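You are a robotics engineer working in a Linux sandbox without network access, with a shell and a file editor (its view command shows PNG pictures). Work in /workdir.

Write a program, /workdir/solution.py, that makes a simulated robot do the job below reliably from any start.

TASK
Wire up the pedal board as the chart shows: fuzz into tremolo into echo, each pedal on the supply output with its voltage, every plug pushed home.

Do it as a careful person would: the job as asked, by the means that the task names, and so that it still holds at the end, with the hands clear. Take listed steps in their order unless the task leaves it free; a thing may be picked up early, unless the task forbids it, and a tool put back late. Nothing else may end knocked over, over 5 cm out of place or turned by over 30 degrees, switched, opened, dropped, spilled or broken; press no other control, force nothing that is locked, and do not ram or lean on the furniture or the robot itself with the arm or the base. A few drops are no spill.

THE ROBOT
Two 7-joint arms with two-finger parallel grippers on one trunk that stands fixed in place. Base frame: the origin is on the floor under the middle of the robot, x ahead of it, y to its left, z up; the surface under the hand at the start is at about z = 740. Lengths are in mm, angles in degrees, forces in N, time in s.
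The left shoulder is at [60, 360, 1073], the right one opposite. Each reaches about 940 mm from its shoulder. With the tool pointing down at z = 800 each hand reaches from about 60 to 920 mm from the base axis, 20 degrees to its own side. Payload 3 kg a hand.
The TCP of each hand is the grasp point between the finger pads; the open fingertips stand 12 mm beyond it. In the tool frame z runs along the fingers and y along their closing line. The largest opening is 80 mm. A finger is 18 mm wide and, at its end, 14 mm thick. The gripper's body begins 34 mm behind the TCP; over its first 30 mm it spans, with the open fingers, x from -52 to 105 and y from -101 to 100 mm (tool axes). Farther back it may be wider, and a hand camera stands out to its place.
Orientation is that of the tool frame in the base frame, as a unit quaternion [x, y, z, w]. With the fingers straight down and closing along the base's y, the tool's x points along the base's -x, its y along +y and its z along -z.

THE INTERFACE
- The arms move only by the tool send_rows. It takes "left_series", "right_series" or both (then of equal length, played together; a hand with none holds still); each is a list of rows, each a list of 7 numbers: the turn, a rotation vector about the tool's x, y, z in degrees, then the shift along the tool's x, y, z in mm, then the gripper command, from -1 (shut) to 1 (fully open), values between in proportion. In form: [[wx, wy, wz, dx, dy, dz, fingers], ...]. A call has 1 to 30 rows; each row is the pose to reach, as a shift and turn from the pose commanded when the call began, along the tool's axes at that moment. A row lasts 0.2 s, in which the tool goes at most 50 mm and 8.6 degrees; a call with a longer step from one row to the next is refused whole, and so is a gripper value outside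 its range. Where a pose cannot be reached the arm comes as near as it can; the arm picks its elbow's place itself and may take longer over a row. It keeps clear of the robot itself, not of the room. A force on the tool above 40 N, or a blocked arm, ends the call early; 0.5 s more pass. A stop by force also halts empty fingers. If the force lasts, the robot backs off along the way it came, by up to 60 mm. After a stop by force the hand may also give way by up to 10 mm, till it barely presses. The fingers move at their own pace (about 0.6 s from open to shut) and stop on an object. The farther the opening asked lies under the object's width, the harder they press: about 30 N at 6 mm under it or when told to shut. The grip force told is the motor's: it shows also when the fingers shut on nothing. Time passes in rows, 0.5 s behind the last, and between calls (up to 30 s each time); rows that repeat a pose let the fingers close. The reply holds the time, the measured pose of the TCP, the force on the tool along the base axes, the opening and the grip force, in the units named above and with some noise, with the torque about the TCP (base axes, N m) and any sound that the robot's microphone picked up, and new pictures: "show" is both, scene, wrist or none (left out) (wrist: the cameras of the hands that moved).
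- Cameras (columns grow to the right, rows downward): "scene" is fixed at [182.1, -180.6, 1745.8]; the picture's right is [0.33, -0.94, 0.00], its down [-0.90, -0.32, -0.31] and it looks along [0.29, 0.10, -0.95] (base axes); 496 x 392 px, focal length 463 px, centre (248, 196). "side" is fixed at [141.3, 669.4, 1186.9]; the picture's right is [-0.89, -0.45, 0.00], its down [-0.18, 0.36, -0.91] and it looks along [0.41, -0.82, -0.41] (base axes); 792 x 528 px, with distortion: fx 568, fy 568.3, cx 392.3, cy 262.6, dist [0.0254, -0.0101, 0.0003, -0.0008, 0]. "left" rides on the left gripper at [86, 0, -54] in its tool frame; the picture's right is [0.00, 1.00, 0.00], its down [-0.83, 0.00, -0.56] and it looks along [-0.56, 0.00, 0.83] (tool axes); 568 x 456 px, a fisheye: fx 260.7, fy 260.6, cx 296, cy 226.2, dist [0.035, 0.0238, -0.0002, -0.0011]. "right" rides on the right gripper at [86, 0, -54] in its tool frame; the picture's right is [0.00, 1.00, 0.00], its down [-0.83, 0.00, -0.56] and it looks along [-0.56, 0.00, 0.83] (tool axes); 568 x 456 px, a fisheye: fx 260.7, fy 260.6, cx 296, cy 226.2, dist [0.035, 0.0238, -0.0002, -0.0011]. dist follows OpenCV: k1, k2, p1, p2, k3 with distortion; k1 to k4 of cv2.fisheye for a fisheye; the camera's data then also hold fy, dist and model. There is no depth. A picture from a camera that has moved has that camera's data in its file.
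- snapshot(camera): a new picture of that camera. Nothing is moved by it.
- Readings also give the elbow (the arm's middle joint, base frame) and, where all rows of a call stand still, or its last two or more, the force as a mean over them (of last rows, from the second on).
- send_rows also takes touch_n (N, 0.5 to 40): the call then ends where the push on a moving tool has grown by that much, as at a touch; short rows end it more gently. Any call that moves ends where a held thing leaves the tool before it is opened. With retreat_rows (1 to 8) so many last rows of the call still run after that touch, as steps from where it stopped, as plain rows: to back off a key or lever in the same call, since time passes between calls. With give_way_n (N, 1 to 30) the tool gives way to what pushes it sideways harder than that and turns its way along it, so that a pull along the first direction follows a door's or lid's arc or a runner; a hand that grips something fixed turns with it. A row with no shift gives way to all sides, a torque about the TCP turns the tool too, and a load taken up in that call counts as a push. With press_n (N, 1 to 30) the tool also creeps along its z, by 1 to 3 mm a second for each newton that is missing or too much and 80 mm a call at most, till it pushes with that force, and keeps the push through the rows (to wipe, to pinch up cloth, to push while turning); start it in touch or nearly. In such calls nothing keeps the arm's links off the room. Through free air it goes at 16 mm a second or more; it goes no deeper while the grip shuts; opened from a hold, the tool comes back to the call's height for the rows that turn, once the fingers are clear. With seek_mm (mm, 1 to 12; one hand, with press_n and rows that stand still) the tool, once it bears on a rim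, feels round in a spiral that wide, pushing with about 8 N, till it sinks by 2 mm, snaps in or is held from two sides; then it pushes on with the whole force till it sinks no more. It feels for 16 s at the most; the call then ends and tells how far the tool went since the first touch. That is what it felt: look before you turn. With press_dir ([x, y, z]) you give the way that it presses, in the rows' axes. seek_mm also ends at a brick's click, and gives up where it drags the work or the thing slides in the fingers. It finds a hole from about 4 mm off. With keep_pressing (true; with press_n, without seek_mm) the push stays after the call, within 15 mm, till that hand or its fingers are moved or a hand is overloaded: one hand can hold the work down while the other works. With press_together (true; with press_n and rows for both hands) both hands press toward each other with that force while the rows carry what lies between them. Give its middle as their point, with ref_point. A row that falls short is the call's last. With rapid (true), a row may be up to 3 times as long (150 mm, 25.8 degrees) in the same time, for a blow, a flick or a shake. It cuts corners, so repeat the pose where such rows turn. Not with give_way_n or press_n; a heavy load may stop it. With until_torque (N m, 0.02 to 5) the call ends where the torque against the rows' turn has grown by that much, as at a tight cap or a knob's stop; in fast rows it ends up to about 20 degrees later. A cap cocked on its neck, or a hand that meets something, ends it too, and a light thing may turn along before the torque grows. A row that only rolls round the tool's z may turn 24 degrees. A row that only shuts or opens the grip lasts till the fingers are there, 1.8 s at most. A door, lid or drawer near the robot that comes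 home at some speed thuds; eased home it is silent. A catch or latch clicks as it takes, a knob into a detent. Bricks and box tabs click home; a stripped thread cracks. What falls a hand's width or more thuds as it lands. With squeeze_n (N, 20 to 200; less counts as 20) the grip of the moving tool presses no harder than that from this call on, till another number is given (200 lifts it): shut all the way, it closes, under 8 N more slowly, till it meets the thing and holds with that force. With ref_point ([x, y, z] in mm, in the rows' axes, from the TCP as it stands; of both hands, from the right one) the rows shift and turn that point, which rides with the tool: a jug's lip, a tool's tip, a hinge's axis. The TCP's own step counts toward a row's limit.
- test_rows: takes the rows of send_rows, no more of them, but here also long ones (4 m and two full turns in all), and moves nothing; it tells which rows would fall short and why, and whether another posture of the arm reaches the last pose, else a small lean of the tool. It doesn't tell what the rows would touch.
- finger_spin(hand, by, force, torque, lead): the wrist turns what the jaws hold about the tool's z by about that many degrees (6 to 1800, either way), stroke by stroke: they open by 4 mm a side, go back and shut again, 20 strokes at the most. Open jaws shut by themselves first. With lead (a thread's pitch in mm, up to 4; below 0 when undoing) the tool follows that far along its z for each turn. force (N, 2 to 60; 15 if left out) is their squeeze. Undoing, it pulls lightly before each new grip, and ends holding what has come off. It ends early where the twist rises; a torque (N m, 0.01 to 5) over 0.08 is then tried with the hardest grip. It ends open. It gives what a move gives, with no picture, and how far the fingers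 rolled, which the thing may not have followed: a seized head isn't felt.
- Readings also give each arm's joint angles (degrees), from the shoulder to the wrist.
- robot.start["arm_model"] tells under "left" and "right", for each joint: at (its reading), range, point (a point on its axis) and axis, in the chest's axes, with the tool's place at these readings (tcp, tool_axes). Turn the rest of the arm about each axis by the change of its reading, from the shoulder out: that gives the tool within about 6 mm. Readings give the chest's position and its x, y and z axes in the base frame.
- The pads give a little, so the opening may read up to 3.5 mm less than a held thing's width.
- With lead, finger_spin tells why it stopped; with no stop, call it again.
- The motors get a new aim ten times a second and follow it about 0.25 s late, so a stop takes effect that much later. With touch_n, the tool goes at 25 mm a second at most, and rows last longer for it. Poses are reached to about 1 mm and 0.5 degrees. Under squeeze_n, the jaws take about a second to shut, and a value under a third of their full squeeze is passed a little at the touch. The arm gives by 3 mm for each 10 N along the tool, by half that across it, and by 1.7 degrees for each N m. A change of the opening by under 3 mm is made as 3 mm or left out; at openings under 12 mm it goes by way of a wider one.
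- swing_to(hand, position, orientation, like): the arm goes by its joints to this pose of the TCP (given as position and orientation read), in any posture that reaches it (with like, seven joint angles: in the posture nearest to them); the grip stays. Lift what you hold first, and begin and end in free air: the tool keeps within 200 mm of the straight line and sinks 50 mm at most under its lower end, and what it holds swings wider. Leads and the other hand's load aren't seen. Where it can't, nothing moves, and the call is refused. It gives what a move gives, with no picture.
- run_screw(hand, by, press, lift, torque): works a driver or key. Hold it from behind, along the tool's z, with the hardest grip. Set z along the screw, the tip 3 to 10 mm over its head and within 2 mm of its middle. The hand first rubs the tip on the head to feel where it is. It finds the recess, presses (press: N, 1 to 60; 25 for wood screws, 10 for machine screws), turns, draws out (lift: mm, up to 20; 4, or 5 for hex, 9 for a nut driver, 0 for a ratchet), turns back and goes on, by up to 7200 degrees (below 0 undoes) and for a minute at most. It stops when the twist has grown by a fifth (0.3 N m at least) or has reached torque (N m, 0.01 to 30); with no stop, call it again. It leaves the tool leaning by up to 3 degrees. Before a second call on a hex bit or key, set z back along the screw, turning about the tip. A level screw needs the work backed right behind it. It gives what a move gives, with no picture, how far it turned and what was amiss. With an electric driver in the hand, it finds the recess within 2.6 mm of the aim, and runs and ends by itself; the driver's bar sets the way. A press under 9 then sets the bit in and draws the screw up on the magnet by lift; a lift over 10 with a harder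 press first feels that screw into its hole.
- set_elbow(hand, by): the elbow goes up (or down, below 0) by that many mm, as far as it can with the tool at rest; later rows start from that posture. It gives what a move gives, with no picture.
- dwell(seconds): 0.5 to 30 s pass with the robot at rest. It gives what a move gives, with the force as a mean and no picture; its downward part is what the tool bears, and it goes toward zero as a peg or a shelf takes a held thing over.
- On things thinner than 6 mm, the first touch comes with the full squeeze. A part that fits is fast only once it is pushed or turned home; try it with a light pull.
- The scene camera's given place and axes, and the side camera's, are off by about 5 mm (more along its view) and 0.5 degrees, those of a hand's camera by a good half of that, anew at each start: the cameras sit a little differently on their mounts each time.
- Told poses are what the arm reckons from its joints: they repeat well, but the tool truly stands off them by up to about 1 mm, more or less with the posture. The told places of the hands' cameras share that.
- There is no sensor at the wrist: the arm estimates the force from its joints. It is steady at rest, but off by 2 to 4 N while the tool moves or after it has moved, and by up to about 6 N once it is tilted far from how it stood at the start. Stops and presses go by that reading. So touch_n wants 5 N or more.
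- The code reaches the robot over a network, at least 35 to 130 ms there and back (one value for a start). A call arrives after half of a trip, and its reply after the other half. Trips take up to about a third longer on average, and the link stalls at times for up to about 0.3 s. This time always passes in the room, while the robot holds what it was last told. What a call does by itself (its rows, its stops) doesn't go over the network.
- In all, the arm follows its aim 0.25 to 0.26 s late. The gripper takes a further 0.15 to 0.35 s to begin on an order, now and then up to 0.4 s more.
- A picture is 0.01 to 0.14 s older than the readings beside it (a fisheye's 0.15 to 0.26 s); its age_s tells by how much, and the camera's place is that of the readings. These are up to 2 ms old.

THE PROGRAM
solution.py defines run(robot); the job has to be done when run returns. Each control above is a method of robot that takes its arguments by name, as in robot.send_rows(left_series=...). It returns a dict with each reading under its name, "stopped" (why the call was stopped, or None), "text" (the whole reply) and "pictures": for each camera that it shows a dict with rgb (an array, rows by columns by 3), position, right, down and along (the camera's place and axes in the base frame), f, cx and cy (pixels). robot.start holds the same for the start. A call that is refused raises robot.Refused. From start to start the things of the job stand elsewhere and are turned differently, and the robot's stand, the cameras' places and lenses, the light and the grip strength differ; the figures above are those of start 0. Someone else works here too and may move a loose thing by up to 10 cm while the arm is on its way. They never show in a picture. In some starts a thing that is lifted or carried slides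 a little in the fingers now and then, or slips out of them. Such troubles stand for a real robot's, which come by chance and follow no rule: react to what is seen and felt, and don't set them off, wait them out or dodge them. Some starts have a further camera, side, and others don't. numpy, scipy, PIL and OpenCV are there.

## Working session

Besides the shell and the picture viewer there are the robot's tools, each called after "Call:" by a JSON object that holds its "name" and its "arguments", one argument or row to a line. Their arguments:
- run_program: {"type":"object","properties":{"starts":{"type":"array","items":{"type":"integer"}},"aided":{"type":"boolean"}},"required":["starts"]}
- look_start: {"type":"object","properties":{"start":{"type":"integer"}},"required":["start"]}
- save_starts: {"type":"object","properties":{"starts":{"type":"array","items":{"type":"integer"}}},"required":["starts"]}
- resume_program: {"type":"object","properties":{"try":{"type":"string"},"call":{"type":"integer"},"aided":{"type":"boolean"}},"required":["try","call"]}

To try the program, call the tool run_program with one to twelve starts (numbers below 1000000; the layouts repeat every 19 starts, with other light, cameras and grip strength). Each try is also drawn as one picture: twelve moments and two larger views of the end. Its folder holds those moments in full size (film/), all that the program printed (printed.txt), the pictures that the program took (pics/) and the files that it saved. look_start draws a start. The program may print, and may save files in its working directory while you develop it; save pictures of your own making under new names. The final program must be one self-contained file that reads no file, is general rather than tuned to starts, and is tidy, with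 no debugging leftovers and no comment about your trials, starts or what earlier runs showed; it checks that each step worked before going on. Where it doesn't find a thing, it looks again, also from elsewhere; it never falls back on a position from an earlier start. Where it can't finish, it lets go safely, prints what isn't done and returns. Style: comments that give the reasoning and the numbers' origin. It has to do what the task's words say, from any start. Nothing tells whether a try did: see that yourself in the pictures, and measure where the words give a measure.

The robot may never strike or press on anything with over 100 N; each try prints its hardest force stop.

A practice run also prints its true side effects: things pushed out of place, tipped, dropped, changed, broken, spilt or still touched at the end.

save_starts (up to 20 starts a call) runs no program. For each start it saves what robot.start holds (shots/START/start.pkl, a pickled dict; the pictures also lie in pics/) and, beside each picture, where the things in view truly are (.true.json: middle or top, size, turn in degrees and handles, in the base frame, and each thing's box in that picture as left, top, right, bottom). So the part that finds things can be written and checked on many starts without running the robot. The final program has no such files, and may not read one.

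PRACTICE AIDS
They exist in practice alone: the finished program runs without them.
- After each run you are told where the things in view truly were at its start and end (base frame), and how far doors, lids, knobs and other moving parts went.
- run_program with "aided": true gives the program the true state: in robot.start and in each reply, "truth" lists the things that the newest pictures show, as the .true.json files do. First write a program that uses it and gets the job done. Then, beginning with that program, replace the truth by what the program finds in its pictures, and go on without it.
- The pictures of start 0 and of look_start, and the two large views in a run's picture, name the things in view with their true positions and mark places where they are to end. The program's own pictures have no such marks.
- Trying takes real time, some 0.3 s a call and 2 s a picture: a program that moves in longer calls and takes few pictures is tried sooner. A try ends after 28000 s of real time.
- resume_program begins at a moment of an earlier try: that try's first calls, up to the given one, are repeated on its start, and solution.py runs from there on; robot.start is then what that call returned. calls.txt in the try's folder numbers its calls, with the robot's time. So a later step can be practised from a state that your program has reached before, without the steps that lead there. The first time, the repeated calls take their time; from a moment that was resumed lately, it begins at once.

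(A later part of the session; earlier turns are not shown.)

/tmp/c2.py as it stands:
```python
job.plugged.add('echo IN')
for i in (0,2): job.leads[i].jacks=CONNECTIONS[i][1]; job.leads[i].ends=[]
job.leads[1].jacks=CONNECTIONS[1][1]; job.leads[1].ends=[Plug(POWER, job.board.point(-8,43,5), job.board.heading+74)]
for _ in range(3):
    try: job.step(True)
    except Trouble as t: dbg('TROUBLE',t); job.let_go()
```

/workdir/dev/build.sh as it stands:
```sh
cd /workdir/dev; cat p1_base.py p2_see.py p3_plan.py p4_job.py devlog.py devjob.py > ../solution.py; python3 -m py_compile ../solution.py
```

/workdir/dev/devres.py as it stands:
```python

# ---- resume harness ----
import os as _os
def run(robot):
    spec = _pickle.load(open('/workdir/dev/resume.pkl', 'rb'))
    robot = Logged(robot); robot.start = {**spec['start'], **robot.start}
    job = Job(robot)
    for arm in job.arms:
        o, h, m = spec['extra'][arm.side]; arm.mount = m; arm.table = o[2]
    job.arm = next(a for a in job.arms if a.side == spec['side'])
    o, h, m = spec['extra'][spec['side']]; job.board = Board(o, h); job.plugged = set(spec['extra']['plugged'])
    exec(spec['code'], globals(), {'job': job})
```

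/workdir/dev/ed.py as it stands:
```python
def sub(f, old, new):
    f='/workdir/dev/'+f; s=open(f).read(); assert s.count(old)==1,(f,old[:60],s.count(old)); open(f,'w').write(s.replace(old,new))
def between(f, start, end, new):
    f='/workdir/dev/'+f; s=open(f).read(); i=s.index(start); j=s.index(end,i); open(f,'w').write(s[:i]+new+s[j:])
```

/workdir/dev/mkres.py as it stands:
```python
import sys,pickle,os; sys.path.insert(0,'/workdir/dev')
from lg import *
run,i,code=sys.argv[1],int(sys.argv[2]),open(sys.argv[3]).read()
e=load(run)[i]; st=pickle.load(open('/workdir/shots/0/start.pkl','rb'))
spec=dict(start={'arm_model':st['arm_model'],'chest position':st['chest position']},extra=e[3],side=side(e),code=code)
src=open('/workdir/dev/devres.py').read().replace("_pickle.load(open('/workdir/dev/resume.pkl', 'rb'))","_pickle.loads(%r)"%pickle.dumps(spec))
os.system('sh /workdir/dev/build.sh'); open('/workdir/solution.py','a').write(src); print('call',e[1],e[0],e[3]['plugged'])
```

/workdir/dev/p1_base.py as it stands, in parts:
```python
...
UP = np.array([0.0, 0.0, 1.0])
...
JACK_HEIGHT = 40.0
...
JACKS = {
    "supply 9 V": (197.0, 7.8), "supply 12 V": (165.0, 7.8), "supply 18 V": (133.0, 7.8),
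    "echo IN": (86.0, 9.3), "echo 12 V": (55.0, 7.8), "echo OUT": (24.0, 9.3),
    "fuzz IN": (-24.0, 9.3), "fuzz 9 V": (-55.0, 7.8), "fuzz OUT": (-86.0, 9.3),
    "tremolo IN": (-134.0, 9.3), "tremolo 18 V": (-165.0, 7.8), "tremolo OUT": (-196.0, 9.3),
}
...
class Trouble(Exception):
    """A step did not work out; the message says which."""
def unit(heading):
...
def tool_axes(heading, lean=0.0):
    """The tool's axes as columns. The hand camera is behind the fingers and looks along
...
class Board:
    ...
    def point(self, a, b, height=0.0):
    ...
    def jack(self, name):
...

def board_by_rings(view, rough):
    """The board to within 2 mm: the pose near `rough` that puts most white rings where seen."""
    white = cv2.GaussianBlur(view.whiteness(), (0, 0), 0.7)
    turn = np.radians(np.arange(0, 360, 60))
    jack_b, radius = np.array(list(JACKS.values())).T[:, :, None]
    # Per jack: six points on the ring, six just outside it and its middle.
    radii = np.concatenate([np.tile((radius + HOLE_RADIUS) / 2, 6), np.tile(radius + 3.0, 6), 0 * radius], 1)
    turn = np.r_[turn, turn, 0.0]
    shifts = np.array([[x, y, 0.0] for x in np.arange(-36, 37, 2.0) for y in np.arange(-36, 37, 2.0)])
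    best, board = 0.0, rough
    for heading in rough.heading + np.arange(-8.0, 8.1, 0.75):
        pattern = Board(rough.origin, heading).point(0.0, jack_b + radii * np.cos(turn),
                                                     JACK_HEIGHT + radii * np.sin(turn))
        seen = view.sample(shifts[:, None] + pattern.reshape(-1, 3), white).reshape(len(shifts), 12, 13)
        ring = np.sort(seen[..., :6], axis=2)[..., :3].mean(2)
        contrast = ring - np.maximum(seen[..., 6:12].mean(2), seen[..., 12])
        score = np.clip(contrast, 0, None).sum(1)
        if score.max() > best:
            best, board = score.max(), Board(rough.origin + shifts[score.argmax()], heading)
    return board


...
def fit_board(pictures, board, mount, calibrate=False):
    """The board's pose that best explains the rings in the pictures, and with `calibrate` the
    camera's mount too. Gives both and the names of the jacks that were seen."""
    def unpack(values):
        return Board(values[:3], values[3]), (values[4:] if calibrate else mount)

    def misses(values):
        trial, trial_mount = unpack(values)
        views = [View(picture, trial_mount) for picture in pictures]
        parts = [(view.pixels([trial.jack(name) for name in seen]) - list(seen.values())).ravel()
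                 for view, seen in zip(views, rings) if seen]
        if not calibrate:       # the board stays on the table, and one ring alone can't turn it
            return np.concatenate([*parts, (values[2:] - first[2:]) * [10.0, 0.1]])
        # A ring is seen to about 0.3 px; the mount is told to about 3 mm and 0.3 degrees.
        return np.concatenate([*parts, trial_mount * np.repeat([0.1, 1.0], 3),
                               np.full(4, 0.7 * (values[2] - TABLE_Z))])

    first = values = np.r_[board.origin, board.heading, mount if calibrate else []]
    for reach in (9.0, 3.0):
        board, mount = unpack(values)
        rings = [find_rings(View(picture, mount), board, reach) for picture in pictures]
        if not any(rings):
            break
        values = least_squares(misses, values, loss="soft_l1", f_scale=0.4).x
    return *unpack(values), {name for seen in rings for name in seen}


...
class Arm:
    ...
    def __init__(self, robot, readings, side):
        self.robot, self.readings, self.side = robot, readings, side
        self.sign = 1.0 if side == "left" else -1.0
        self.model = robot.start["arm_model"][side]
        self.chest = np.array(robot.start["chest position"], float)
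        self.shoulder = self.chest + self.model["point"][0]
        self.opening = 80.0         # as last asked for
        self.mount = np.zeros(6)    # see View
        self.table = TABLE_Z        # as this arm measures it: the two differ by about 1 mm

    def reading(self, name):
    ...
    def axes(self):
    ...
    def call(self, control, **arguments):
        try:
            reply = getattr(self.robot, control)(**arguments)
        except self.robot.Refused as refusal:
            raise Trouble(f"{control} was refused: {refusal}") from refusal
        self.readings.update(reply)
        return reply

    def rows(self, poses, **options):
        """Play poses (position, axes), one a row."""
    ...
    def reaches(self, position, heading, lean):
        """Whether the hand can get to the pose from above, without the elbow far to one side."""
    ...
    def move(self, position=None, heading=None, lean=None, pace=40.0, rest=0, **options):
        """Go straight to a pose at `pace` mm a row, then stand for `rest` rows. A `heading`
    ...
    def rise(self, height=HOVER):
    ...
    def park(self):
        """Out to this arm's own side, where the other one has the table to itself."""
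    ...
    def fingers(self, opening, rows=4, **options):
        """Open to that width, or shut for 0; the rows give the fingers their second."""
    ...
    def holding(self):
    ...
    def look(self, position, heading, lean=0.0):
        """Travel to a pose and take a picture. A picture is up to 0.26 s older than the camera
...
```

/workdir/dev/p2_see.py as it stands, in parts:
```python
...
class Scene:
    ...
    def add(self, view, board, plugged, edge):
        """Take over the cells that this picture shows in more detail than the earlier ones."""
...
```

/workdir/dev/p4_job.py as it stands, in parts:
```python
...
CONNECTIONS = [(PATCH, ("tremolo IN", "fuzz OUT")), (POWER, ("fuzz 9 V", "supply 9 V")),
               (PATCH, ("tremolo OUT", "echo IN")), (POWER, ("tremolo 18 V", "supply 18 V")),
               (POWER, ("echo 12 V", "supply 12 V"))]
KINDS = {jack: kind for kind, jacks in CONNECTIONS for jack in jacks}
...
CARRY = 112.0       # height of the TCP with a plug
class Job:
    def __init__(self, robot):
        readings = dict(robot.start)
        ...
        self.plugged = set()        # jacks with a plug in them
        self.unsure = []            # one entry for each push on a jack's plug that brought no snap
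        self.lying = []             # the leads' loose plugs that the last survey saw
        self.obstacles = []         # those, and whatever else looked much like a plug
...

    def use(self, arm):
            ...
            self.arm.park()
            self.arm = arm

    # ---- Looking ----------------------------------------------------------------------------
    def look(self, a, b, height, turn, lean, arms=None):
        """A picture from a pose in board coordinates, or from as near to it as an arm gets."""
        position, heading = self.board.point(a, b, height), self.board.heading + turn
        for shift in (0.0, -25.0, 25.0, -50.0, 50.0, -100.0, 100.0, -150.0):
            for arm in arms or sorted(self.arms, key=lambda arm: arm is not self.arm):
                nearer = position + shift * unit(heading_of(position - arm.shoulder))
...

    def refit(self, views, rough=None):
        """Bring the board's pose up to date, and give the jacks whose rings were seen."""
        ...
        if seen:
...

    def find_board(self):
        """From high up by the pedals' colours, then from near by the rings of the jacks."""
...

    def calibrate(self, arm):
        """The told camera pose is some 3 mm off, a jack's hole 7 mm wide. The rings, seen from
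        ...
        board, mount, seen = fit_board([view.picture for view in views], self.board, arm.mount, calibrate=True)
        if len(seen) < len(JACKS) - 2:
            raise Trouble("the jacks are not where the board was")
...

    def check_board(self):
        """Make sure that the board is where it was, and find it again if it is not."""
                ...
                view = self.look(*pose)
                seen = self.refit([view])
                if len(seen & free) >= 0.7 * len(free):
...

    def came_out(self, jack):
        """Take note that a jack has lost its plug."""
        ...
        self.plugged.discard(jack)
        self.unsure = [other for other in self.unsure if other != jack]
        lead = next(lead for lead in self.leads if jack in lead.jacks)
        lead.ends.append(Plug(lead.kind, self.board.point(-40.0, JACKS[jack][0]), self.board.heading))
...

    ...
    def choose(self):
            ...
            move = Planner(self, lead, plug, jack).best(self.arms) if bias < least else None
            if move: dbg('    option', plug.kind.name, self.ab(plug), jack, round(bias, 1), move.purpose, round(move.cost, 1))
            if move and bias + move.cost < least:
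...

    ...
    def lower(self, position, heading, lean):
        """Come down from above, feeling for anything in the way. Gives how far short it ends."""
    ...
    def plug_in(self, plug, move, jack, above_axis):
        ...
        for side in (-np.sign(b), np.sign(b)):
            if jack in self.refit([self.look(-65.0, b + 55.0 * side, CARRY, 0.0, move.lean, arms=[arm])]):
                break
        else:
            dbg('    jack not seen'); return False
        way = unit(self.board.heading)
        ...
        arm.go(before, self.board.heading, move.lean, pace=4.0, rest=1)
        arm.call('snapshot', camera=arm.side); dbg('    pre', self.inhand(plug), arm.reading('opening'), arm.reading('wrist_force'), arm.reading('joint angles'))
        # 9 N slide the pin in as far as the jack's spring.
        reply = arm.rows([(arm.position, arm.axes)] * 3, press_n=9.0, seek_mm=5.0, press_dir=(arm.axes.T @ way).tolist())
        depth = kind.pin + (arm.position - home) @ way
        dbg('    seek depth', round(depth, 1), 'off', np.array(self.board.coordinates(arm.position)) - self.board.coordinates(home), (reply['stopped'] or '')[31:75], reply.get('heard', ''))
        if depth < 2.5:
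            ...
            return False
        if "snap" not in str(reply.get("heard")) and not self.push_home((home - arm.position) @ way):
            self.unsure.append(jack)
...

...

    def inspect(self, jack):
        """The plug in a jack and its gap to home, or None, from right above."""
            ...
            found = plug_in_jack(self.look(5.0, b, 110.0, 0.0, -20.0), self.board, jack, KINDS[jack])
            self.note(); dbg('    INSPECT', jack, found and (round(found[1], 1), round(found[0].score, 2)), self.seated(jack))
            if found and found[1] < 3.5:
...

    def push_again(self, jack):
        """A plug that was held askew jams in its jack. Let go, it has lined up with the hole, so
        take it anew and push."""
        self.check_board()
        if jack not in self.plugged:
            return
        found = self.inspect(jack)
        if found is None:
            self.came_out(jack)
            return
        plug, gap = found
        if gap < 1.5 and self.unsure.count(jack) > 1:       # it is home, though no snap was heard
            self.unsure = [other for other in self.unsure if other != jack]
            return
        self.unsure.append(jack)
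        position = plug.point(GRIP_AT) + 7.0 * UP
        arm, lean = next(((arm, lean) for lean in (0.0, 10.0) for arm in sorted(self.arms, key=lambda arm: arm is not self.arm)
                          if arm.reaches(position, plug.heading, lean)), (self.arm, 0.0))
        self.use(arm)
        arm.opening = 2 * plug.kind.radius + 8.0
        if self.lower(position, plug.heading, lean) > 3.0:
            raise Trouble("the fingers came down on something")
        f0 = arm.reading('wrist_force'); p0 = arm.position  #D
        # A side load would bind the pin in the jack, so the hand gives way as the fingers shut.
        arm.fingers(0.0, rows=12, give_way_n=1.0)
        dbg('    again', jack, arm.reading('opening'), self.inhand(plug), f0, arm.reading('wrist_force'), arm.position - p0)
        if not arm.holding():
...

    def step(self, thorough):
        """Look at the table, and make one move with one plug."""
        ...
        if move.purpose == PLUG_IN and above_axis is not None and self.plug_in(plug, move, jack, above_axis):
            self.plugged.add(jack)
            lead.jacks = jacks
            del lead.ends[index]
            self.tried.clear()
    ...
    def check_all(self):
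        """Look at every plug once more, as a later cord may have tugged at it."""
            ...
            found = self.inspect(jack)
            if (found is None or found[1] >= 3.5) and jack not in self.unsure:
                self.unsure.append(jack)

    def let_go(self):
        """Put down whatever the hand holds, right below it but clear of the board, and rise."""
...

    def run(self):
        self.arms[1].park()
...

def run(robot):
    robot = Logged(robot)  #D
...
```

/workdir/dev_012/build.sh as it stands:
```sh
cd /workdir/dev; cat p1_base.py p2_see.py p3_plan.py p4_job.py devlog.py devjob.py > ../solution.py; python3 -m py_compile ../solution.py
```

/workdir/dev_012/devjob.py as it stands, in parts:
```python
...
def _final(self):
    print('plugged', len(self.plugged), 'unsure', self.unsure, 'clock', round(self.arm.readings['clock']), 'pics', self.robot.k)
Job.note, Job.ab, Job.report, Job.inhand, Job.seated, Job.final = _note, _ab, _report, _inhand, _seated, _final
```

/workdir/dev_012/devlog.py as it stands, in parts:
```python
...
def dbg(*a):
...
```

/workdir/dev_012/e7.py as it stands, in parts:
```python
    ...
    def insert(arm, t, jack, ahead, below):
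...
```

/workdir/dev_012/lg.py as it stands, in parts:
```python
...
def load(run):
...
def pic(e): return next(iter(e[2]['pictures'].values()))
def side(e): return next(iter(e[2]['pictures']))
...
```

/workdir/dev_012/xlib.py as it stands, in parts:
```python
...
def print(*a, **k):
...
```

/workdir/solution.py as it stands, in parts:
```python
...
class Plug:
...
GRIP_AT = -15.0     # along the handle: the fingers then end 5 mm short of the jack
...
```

Call:
{"name": "resume_program", "arguments": {
  "try": "012_start9",
  "call": 98,
  "aided": true
}}

```text
start 9: the program ran to its end; ended at 314 s after 35 calls; force stops 0; side effects: none; picture: runs/015_start9/film.png
truly, at the start (base frame, mm): red patch lead middle [523.0, -135.0, 747.0]; red patch plug middle [520.0, 1.0, 747.0], turned 168.0 degrees; red patch plug middle [560.0, 0.0, 746.0], turned 170.0 degrees; red patch lead middle [513.0, -18.0, 743.0]; red patch plug middle [467.0, 113.0, 746.0], turned -169.0 degrees; red patch plug middle [506.0, 121.0, 746.0], turned -169.0 degrees; black power lead middle [664.0, -536.0, 742.0]; black power plug middle [530.0, -572.0, 745.0], turned -87.0 degrees; black power plug middle [528.0, -532.0, 745.0], turned -87.0 degrees; black power lead middle [630.0, -431.0, 743.0]; black power plug middle [512.0, -484.0, 745.0], turned -76.0 degrees; black power plug middle [502.0, -445.0, 745.0], turned -77.0 degrees; black power lead middle [541.0, -228.0, 743.0]; black power plug middle [521.0, -90.0, 746.0], turned -169.0 degrees; black power plug middle [560.0, -92.0, 745.0], turned 178.0 degrees; pedal board middle [708.0, -160.0, 780.0], turned -86.0 degrees
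truly, at the end (base frame, mm): red patch lead middle [534.0, -303.0, 773.0]; red patch plug middle [662.0, -247.0, 780.0], turned -84.0 degrees; red patch plug middle [668.0, -295.0, 780.0], turned 96.0 degrees; red patch lead middle [511.0, -19.0, 744.0]; red patch plug middle [467.0, 112.0, 747.0], turned -169.0 degrees; red patch plug middle [505.0, 121.0, 747.0], turned -169.0 degrees; black power lead middle [664.0, -536.0, 742.0]; black power plug middle [530.0, -572.0, 745.0], turned -87.0 degrees; black power plug middle [528.0, -532.0, 745.0], turned -87.0 degrees; black power lead middle [630.0, -431.0, 743.0]; black power plug middle [512.0, -484.0, 745.0], turned -76.0 degrees; black power plug middle [502.0, -445.0, 745.0], turned -77.0 degrees; black power lead middle [540.0, -225.0, 742.0]; black power plug middle [512.0, -84.0, 745.0], turned -167.0 degrees; black power plug middle [560.0, -92.0, 745.0], turned 178.0 degrees; pedal board middle [721.0, -159.0, 780.0], turned -83.0 degrees
```

```bash
cd /workdir && cat runs/015*/out.txt | cut -c1-220 | sed -e 's/np.float..//g'; python3 dev/mkres.py 012_start6 119 /tmp/c2.py
```

```text
    INSPECT fuzz OUT ((12.5), (0.93)) [-15.7  -0.1  -0.9]
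    INSPECT fuzz OUT ((12.2), (0.92)) [-15.7  -0.1  -0.9]
    again fuzz OUT 11.7 [-9.8  1.2  6.6] yaw 0 tilt 91 [-0.2 -0.8  0.1] [-0.2 -0.2 -0.1] [ 1.3 -0.9  0.4]
      push -3.8 F 17.1  
    INSPECT fuzz OUT ((9.5), (0.91)) [-13.    0.2   0.1]
    INSPECT fuzz OUT ((9.8), (0.9)) [-13.    0.2   0.1]
    again fuzz OUT 11.7 [-10.    0.7   6.4] yaw 0 tilt 91 [ 0.9  0.  -0.2] [ 0.8 -0.6 -0.2] [-0.1 -0.8 -0.1]
      push -3.1 F 15.0  
      push -1.0 F 14.8  
      push 1.6 F 14.4  
    INSPECT fuzz OUT ((3.8), (0.88)) [-5.   0.4  0.1]
    INSPECT fuzz OUT ((3.0), (0.88)) [-5.   0.4  0.1]
    again fuzz OUT 11.7 [-11.1   1.1   7. ] yaw 0 tilt 90 [ 0.6 -1.3 -0.7] [ 1.5 -0.5 -0.5] [ 0.8 -1.   0.5]
      call 32 send_rows t 309.7 snap | 
      push -0.1 F 7.9 snap 
call 328 board {'tremolo IN', 'tremolo OUT', 'fuzz OUT', 'supply 9 V'}
```

Call:
{"name": "resume_program", "arguments": {
  "try": "012_start6",
  "call": 328,
  "aided": true
}}

```text
start 6: the program ran to its end; ended at 1148 s after 91 calls; force stops 0; side effects: none; picture: runs/016_start6/film.png
truly, at the start (base frame, mm): red patch lead middle [402.0, 67.0, 746.0]; red patch plug middle [451.0, 196.0, 746.0], turned 148.0 degrees; red patch plug middle [485.0, 176.0, 746.0], turned 148.0 degrees; red patch lead middle [437.0, 21.0, 747.0]; red patch plug middle [337.0, 116.0, 746.0], turned -145.0 degrees; red patch plug middle [368.0, 141.0, 746.0], turned -146.0 degrees; black power lead middle [509.0, -373.0, 743.0]; black power plug middle [411.0, -471.0, 745.0], turned -54.0 degrees; black power plug middle [388.0, -439.0, 745.0], turned -54.0 degrees; black power lead middle [569.0, -332.0, 744.0]; black power plug middle [449.0, -378.0, 745.0], turned -76.0 degrees; black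 power plug middle [441.0, -339.0, 745.0], turned -79.0 degrees; black power lead middle [506.0, -134.0, 742.0]; black power plug middle [464.0, -3.0, 745.0], turned -168.0 degrees; black power plug middle [503.0, 5.0, 745.0], turned -168.0 degrees; wiring chart middle [846.0, 48.0, 873.0], turned -95.0 degrees
truly, at the end (base frame, mm): red patch lead middle [445.0, -61.0, 760.0]; red patch plug middle [542.0, -132.0, 780.0], turned 88.0 degrees; red patch plug middle [545.0, -84.0, 780.0], turned 88.0 degrees; red patch lead middle [489.0, -40.0, 768.0]; red patch plug middle [550.0, 88.0, 780.0], turned 88.0 degrees; red patch plug middle [541.0, -194.0, 780.0], turned 88.0 degrees; black power lead middle [497.0, -361.0, 743.0]; black power plug middle [411.0, -471.0, 745.0], turned -47.0 degrees; black power plug middle [387.0, -441.0, 745.0], turned -56.0 degrees; black power lead middle [527.0, -277.0, 751.0]; black power plug middle [429.0, -385.0, 745.0], turned -91.0 degrees; black power plug middle [527.0, -162.0, 781.0], turned 100.0 degrees; black power lead middle [450.0, 79.0, 759.0]; black power plug middle [545.0, 200.0, 780.0], turned 87.0 degrees; black power plug middle [536.0, -52.0, 780.0], turned 88.0 degrees; pedal board middle [616.0, -5.0, 780.0], turned -92.0 degrees
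```

```bash
cd /workdir && cat runs/016*/out.txt | cut -c1-200 | sed -e 's/np.float..//g' | grep -v -E "swung|identify"
```

```text
SURVEY 936 pic 8 board [550.6   1.4] -2.2 o (-6,44,75)0.58 | o (-157,-454,-142) (-132,-486,-141) | o (-110,-347,-167) (-100,-386,-167) extra []
    option power (-6,44,75) fuzz 9 V 0.0 drag 13.3
  MOVE 955 right drag power (-7,39,71) -> fuzz 9 V cost 12.2 along -218.0 slant 36 lean 0.0 open 16 [-100.6  118.8    0. ]
    pinch 1.2261466744313338 1.4 [-1.3  0.6  3.3]
    dragged 1.4 [ 0.  -0.3  1.1]
SURVEY 1009 pic 17 board [551.2   2.8] -2.2 o (-127,-4,-34) | o (-158,-455,-142) (-133,-487,-141) | o (-111,-348,-167) (-101,-387,-167) extra []
    option power (-127,-4,-34) fuzz 9 V 0.0 plug in 0.6
  MOVE 1020 left plug in power (-130,-2,-34) -> fuzz 9 V cost 0.3 along -15.0 slant 0 lean 0.0 open 16 
    grasp short -0.1 width 8.4 force [ 0.6 -2.  -1. ] [-4.5  0.5  8.6] yaw 0 tilt 90
    pre [-4.4  0.   8.6] yaw 0 tilt 90 8.4 [ 1.   0.5 -2.2] [ 45.5  36.6  -3.3 111.4   3.6  32.1  37.7]
      call 52 send_rows t 1049.2  | stopped in row 3 (left hand): it sank and bears again, or is held from two sides; the commanded pose is now the measured one
    seek depth 3.5 off [-6.   1.1  0.2] t sank and bears again, or is held from two  
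      call 53 send_rows t 1050.3 snap | 
      push -1.5 F 12.7 snap 
SURVEY 1088 pic 28 board [550.8   1.6] -2.3 o (-157,-454,-142) (-133,-486,-141) | o (-110,-347,-166) (-100,-386,-166) extra []
    option power (-110,-347,-166) tremolo 18 V 19.5 plug in 0.6
  MOVE 1104 right plug in power (-109,-348,-166) -> tremolo 18 V cost 0.0 along -15.0 slant 0 lean 0.0 open 16 
    grasp short 0.5 width 8.4 force [ 0.  -1.1  1.3] [-1.9 -0.1  9. ] yaw -3 tilt 91
    pre [-2.8 -0.3  8.5] yaw -1 tilt 91 8.4 [-1.9 -0.7  0.1] [ 12.7  23.7   9.5 136.8 -10.1  20.2  32.9]
      call 87 send_rows t 1143.8  | stopped in row 3 (right hand): it sank and bears again, or is held from two sides; the commanded pose is now the measured one
    seek depth 6.0 off [-3.5 -1.   1.9] it sank and bears again, or is held from two 
      push -3.3 F 17.5  
```

```bash
cd /workdir && cat > /tmp/c1.py <<'EOF'
def wiggle(self, gap):
    arm, way = self.arm, unit(self.board.heading)
    start, heading, lean = arm.position, arm.heading, arm.lean
    for force in (11.0, 14.0):
        mouth = arm.position + 22*way - 7*UP; p0 = arm.position; a0 = arm.axes
        poses = []
        for ph in np.radians(np.arange(60, 1081, 60)):
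            amp = 1.5 if ph < 18.5 else 0
            ax = tool_axes(heading + 0.7*amp*np.cos(ph), lean + amp*np.sin(ph))
            poses.append((mouth + ax @ a0.T @ (p0 - mouth), ax))
        r = arm.rows(poses, press_n=force, press_dir=(arm.axes.T @ way).tolist())
        dbg('   wiggle', force, round((arm.position-start)@way - gap,1), arm.reading('wrist_force'), r.get('heard'), r['stopped'], self.seated('fuzz OUT'))
        if 'snap' in str(r.get('heard')): return True
    return False
Job.push_home = wiggle
job.unsure=['fuzz OUT']; job.plugged.add('fuzz OUT'); job.leads[0].jacks=CONNECTIONS[0][1]; job.leads[0].ends=[]
for _ in range(2):
    if job.unsure: job.push_again('fuzz OUT')
job.check_board(); job.inspect('fuzz OUT')
EOF
python3 dev/mkres.py 012_start9 43 /tmp/c1.py
```

```text
call 98 board {'tremolo IN'}
```

Call:
{"name": "resume_program", "arguments": {
  "try": "012_start9",
  "call": 98,
  "aided": true
}}

```text
start 9: the program ran to its end; ended at 286 s after 15 calls; force stops 0; side effects: none; picture: runs/017_start9/film.png
truly, at the start (base frame, mm): red patch lead middle [523.0, -135.0, 747.0]; red patch plug middle [520.0, 1.0, 747.0], turned 168.0 degrees; red patch plug middle [560.0, 0.0, 746.0], turned 170.0 degrees; red patch lead middle [513.0, -18.0, 743.0]; red patch plug middle [467.0, 113.0, 746.0], turned -169.0 degrees; red patch plug middle [506.0, 121.0, 746.0], turned -169.0 degrees; black power lead middle [664.0, -536.0, 742.0]; black power plug middle [530.0, -572.0, 745.0], turned -87.0 degrees; black power plug middle [528.0, -532.0, 745.0], turned -87.0 degrees; black power lead middle [630.0, -431.0, 743.0]; black power plug middle [512.0, -484.0, 745.0], turned -76.0 degrees; black power plug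 middle [502.0, -445.0, 745.0], turned -77.0 degrees; black power lead middle [541.0, -228.0, 743.0]; black power plug middle [521.0, -90.0, 746.0], turned -169.0 degrees; black power plug middle [560.0, -92.0, 745.0], turned 178.0 degrees; pedal board middle [708.0, -160.0, 780.0], turned -86.0 degrees
truly, at the end (base frame, mm): red patch lead middle [525.0, -302.0, 773.0]; red patch plug middle [653.0, -247.0, 780.0], turned -85.0 degrees; red patch plug middle [659.0, -294.0, 780.0], turned 95.0 degrees; red patch lead middle [511.0, -19.0, 744.0]; red patch plug middle [467.0, 112.0, 747.0], turned -169.0 degrees; red patch plug middle [505.0, 121.0, 747.0], turned -169.0 degrees; black power lead middle [664.0, -536.0, 742.0]; black power plug middle [530.0, -572.0, 745.0], turned -87.0 degrees; black power plug middle [528.0, -532.0, 745.0], turned -87.0 degrees; black power lead middle [630.0, -431.0, 743.0]; black power plug middle [512.0, -484.0, 745.0], turned -76.0 degrees; black power plug middle [502.0, -445.0, 745.0], turned -77.0 degrees; black power lead middle [540.0, -225.0, 742.0]; black power plug middle [512.0, -84.0, 745.0], turned -167.0 degrees; black power plug middle [560.0, -92.0, 745.0], turned 178.0 degrees; pedal board middle [715.0, -160.0, 780.0], turned -85.0 degrees
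```

```bash
cd /workdir && cat runs/017*/out.txt | cut -c1-220 | sed -e 's/np.float..//g'
```

```text
    INSPECT fuzz OUT ((12.5), (0.93)) [-15.7  -0.1  -0.9]
    INSPECT fuzz OUT ((12.5), (0.92)) [-15.7  -0.1  -0.9]
    again fuzz OUT 11.7 [-10.1   1.4   7.4] yaw -1 tilt 91 [ 0.2 -0.3 -0.3] [ 0.8 -1.1 -0.3] [ 0.5 -1.   0.1]
   wiggle 11.0 -9.0 [-7.6 -1.4  3.2] None None [-12.6   0.6   0.1]
   wiggle 14.0 -0.2 [-10.2  -3.3   1.4] None None [-3.7 -0.2  0.1]
      call 10 send_rows t 276.3 snap | 
    INSPECT fuzz OUT ((1.2), (0.87)) [-3.7 -0.1  0.1]
    INSPECT fuzz OUT ((1.8), (0.85)) [-3.5 -0.1  0.1]
```

```bash
cd /workdir/dev && python3 - <<'EOF'
from ed import *
f='p1_base.py'
sub(f,'''        self.readings.update(reply)
        return reply''','''        self.readings.update(reply)
        self.snaps += "snap" in str(reply.get("heard"))
        return reply''')
sub(f,'''        self.mount = np.zeros(6)    # see View
''','''        self.snaps = 0              # heard so far: a plug snaps as it goes home
        self.mount = np.zeros(6)    # see View
''')
sub(f,'''camera's mount too. Gives both and the names of the jacks that were seen."""''','''camera's mount too. Gives both, and for each picture the jacks that were seen in it."""''')
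sub(f,'return *unpack(values), {name for seen in rings for name in seen}','return *unpack(values), [set(seen) for seen in rings]')
sub(f,'''def board_by_rings(view, rough):
    """The board to within 2 mm: the pose near `rough` that puts most white rings where seen."""''','''def board_by_rings(view, rough):
    """The board to within 2 mm: the pose near `rough` that puts most white rings where seen.
    A jack with a plug in it simply adds nothing."""''')

f='p4_job.py'
sub(f,'''        self.unsure = []            # one entry for each push on a jack's plug that brought no snap
''','''        self.doubts = {}            # jacks whose plug may not be home, with the pushes left for it
        self.checked = False        # whether all plugs were looked at since the last one went in
''')
between(f,'    def refit(','    def find_board(','''    def refit(self, view):
        """Bring the board's pose up to date, and give the jacks whose rings were seen."""
        rough = Board(np.r_[self.board.origin[:2], self.arm.table], self.board.heading)
        board, _, (seen,) = fit_board([view.picture], rough, self.arm.mount)
        if seen:
            self.board = board
        self.note()  #D
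        return seen

''')
between(f,'''        if len(seen) < len(JACKS) - 2:''','''    def check_board(''','''        if min(map(len, seen)) < 3 or len(set.union(*seen)) < len(JACKS) - 2:
            raise Trouble("the jacks are not where the board was")
        self.board, arm.mount, arm.table = board, mount, board.origin[2]
        self.note(); dbg(arm.side, 'calibrated', board.origin, round(board.heading, 1), np.round(mount, 2) * 10, list(map(len, seen)))  #D

''')
sub(f,'self.refit([view])','self.refit(view)')
sub(f,'''        self.unsure = [other for other in self.unsure if other != jack]
        lead = next''','''        self.doubts.pop(jack, None)
        lead = next''')
sub(f,'''self.refit([self.look(-65.0, b + 55.0 * side, CARRY, 0.0, move.lean, arms=[arm])]):
                break
        else:
            dbg('    jack not seen'); return False''','''self.refit(self.look(-65.0, b + 55.0 * side, CARRY, 0.0, move.lean, arms=[arm])):
                break
        else:
            dbg('    jack not seen')
            return False''')
sub(f,'''        arm.call('snapshot', camera=arm.side); dbg('    pre', self.inhand(plug), arm.reading('opening'), arm.reading('wrist_force'), arm.reading('joint angles'))
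''','''        dbg('    pre', self.inhand(plug), arm.reading('opening'), arm.reading('wrist_force'), arm.reading('joint angles'))
        snaps = arm.snaps
''')
sub(f,'''        reply = arm.rows([(arm.position, arm.axes)] * 3, press_n=9.0''','''        arm.rows([(arm.position, arm.axes)] * 3, press_n=9.0''')
sub(f,", (reply['stopped'] or '')[31:75], reply.get('heard', ''))",", arm.snaps - snaps)")
between(f,'''        if "snap" not in str(reply.get("heard")) and''','''    def inspect(''','''        if not self.push_home(jack, (home - arm.position) @ way, snaps):
            self.doubts[jack] = 5
        return True

    def push_home(self, jack, gap, snaps):
        """Push the held plug past the jack's spring and let go; True if it has snapped since the
        count `snaps`. A pin that is a degree askew binds, and the board slides at about 20 N.
        So the push stays under that, while the plug is wiggled about the jack's mouth."""
        arm, way, mouth = self.arm, unit(self.board.heading), self.board.jack(jack)
        start, heading, lean = arm.position, arm.heading, arm.lean
        for force in (13.0, 14.5, 16.0):
            if arm.snaps > snaps or (arm.position - start) @ way > gap + 4.0:
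                break
            turns = [tool_axes(heading + np.cos(phase), lean + 1.5 * np.sin(phase))
                     for phase in np.radians(np.arange(60.0, 721.0, 60.0))] + [tool_axes(heading, lean)] * 2
            arm.rows([(mouth + turn @ arm.axes.T @ (arm.position - mouth), turn) for turn in turns],
                     press_n=force, press_dir=(arm.axes.T @ way).tolist())
            dbg('      push', force, round((arm.position - start) @ way - gap, 1), 'F', arm.reading("wrist_force"), arm.snaps - snaps)
        if arm.snaps == snaps and self.doubts.get(jack, 0) > 1:
            arm.move(arm.position + 4.0 * way, rest=2)      # harder, but too short to shift the board far
            dbg('      stroke', round((arm.position - start) @ way - gap, 1), 'F', arm.reading("wrist_force"), arm.snaps - snaps)
        # The arm gives by 1.5 mm for each 10 N: it draws back by that much, so as to let go unloaded.
        arm.move(arm.position - 0.15 * np.clip(-arm.reading("wrist_force") @ way, 0.0, 24.0) * way)
        arm.fingers(2 * KINDS[jack].radius + 7.0)
        arm.rise()
        return arm.snaps > snaps

''')
between(f,'    def push_again(','    def step(','''    def push_again(self, jack):
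        """A plug that was held askew jams in its jack. Let go, it has lined up with the hole, so
        take it anew and push."""
        self.doubts[jack] -= 1
        self.check_board()
        if jack not in self.plugged:
            return
        kind = KINDS[jack]
        # If cords hide the plug, the fingers feel for it halfway between loose and home.
        plug, gap = self.inspect(jack) or (Plug(kind, self.board.point(-5.0, JACKS[jack][0], JACK_HEIGHT), self.board.heading), 4.0)
        position = plug.point(GRIP_AT) + 7.0 * UP
        arm, lean = next(((arm, lean) for lean in (0.0, 10.0) for arm in self.by_readiness()
                          if arm.reaches(position, plug.heading, lean)), (self.arm, 0.0))
        self.use(arm)
        arm.opening, snaps = 2 * kind.radius + 8.0, arm.snaps
        if self.lower(position, plug.heading, lean) > 3.0:
            raise Trouble("the fingers came down on something")
        # A side load would bind the pin in the jack, so the hand gives way as the fingers shut.
        arm.fingers(0.0, rows=10, give_way_n=1.0)
        dbg('    again', jack, arm.reading('opening'), self.inhand(plug), arm.reading('wrist_force'))
        if not arm.holding():
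            self.came_out(jack)
        elif self.push_home(jack, gap, snaps) or gap < 1.5:
            del self.doubts[jack]

''')
sub(f,'for arm in arms or sorted(self.arms, key=lambda arm: arm is not self.arm):','for arm in arms or self.by_readiness():')
sub(f,'''            self.arm = arm

''','''            self.arm = arm

    def by_readiness(self):
        return sorted(self.arms, key=lambda arm: arm is not self.arm)

''')
sub(f,'''            self.plugged.add(jack)
''','''            self.plugged.add(jack)
            self.checked = False
''')
sub(f,'''            if (found is None or found[1] >= 3.5) and jack not in self.unsure:
                self.unsure.append(jack)
''','''            if found is None or found[1] >= 3.5:
                self.doubts.setdefault(jack, 1)
        self.checked = True
''')
between(f,'    def run(self):','def run(robot):','''    def prepare(self):
        self.arms[1].park()
        for attempts_left in (2, 1, 0):
            try:
                self.find_board()
                for arm in self.by_readiness():
                    self.calibrate(arm)
                return
            except Trouble as trouble:
                dbg('  TROUBLE', trouble)
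                if not attempts_left:
                    raise
                print(f"{trouble}; looking again")

    def work(self):
        """Go on till all is done, or till a long run of steps has brought no further plug in."""
        thorough, most, idle = True, 0, 0
        while idle < 20:
            to_push = [jack for jack, pushes in self.doubts.items() if pushes]
            try:
                if to_push:
                    self.push_again(to_push[0])
                elif any(lead.ends for lead in self.leads):
                    self.step(thorough)
                    thorough = False
                elif not self.checked:
                    self.check_all()
                else:
                    return
            except Trouble as trouble:
                print(f"{trouble}; looking again")
                dbg('  TROUBLE', trouble)
                self.let_go()
                thorough = True
            idle = 0 if len(self.plugged) > most else idle + 1
            most = max(most, len(self.plugged))

    def run(self):
        try:
            self.prepare()
            self.work()
        except Trouble as trouble:
            print(trouble)
        with contextlib.suppress(Trouble):
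            self.let_go()
            self.arm.park()
        undone = [f"{one} to {other}" for _, (one, other) in CONNECTIONS if not self.plugged >= {one, other}]
        undone += [f"the plug in {jack} may not be home" for jack in self.doubts]
        print("Not done: " + "; ".join(undone) if undone else "All five leads are plugged in and home.")
        self.final()  #D


''')
sub(f,'''            self.note(); dbg('    INSPECT', jack, found and (round(found[1], 1), round(found[0].score, 2)), self.seated(jack))''','''            self.note(); dbg('    INSPECT', jack, found and '%.1f %.2f' % (found[1], found[0].score), self.seated(jack))  #D''')
sub(f,'''            if move: dbg('    option', plug.kind.name, self.ab(plug), jack, round(bias, 1), move.purpose, round(move.cost, 1))''','''            if move: dbg('    option', plug.kind.name, self.ab(plug), jack, round(bias, 1), move.purpose, round(move.cost, 1))  #D''')
sub('devjob.py',"print('plugged', len(self.plugged), 'unsure', self.unsure, 'clock'","dbg('END plugged', len(self.plugged), 'doubts', self.doubts, 'clock'")
EOF
grep -n "self.let_go()" -B3 p4_job.py | head -30; sh build.sh; cd /workdir; cat > /tmp/t.py <<'EOF'
import sys; sys.path.insert(0,'/workdir/dev')
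from lg import *
import os; os.chdir('/tmp')
exec(open('/workdir/solution.py').read())
for run in ['012_start0','012_start1','012_start6','012_start9','012_start10','012_start13','011_start2','011_start4']:
    L=load(run); cal=[e for e in L if e[0]=='cal']; ex=next(e for e in L if e[0]=='survey')[3]
    for sd in ('left','right'):
        o,h,m=ex[sd]; b,m2,seen=fit_board([pic(e) for e in cal if side(e)==sd],Board(o,h),m,calibrate=True)
        print(run,sd,list(map(len,seen)))
EOF
python3 /tmp/t.py
```

```text
460-            except Trouble as trouble:
461-                print(f"{trouble}; looking again")
462-                dbg('  TROUBLE', trouble)
463:                self.let_go()
--
472-        except Trouble as trouble:
473-            print(trouble)
474-        with contextlib.suppress(Trouble):
475:            self.let_go()
012_start0 left [12, 9, 8, 12, 12, 8, 8]
012_start0 right [12, 8, 8, 12, 12, 8, 8]
012_start1 left [12, 8, 8, 12, 12, 8, 7]
012_start1 right [12, 8, 8, 12, 12, 8, 7]
012_start6 left [12, 8, 8, 12, 12, 9, 8]
012_start6 right [12, 8, 8, 12, 12, 8, 8]
012_start9 left [12, 9, 8, 12, 11, 8, 9]
012_start9 right [12, 8, 8, 12, 12, 9, 7]
012_start10 left [12, 8, 7, 12, 12, 8, 8]
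012_start10 right [12, 8, 8, 12, 12, 8, 8]
012_start13 left [12, 8, 7, 12, 12, 8, 8]
012_start13 right [12, 7, 8, 12, 12, 8, 8]
011_start2 left [12, 7, 8, 12, 12, 9, 9]
011_start2 right [12, 8, 8, 12, 12, 8, 7]
011_start4 left [12, 8, 8, 12, 12, 8, 8]
011_start4 right [12, 9, 7, 12, 12, 8, 7]
```

```bash
cd /workdir/dev && sed -i 's/if min(map(len, seen)) < 3 or/if min(map(len, seen)) < 5 or/' p4_job.py && sh build.sh
```

```text
(no output)
```

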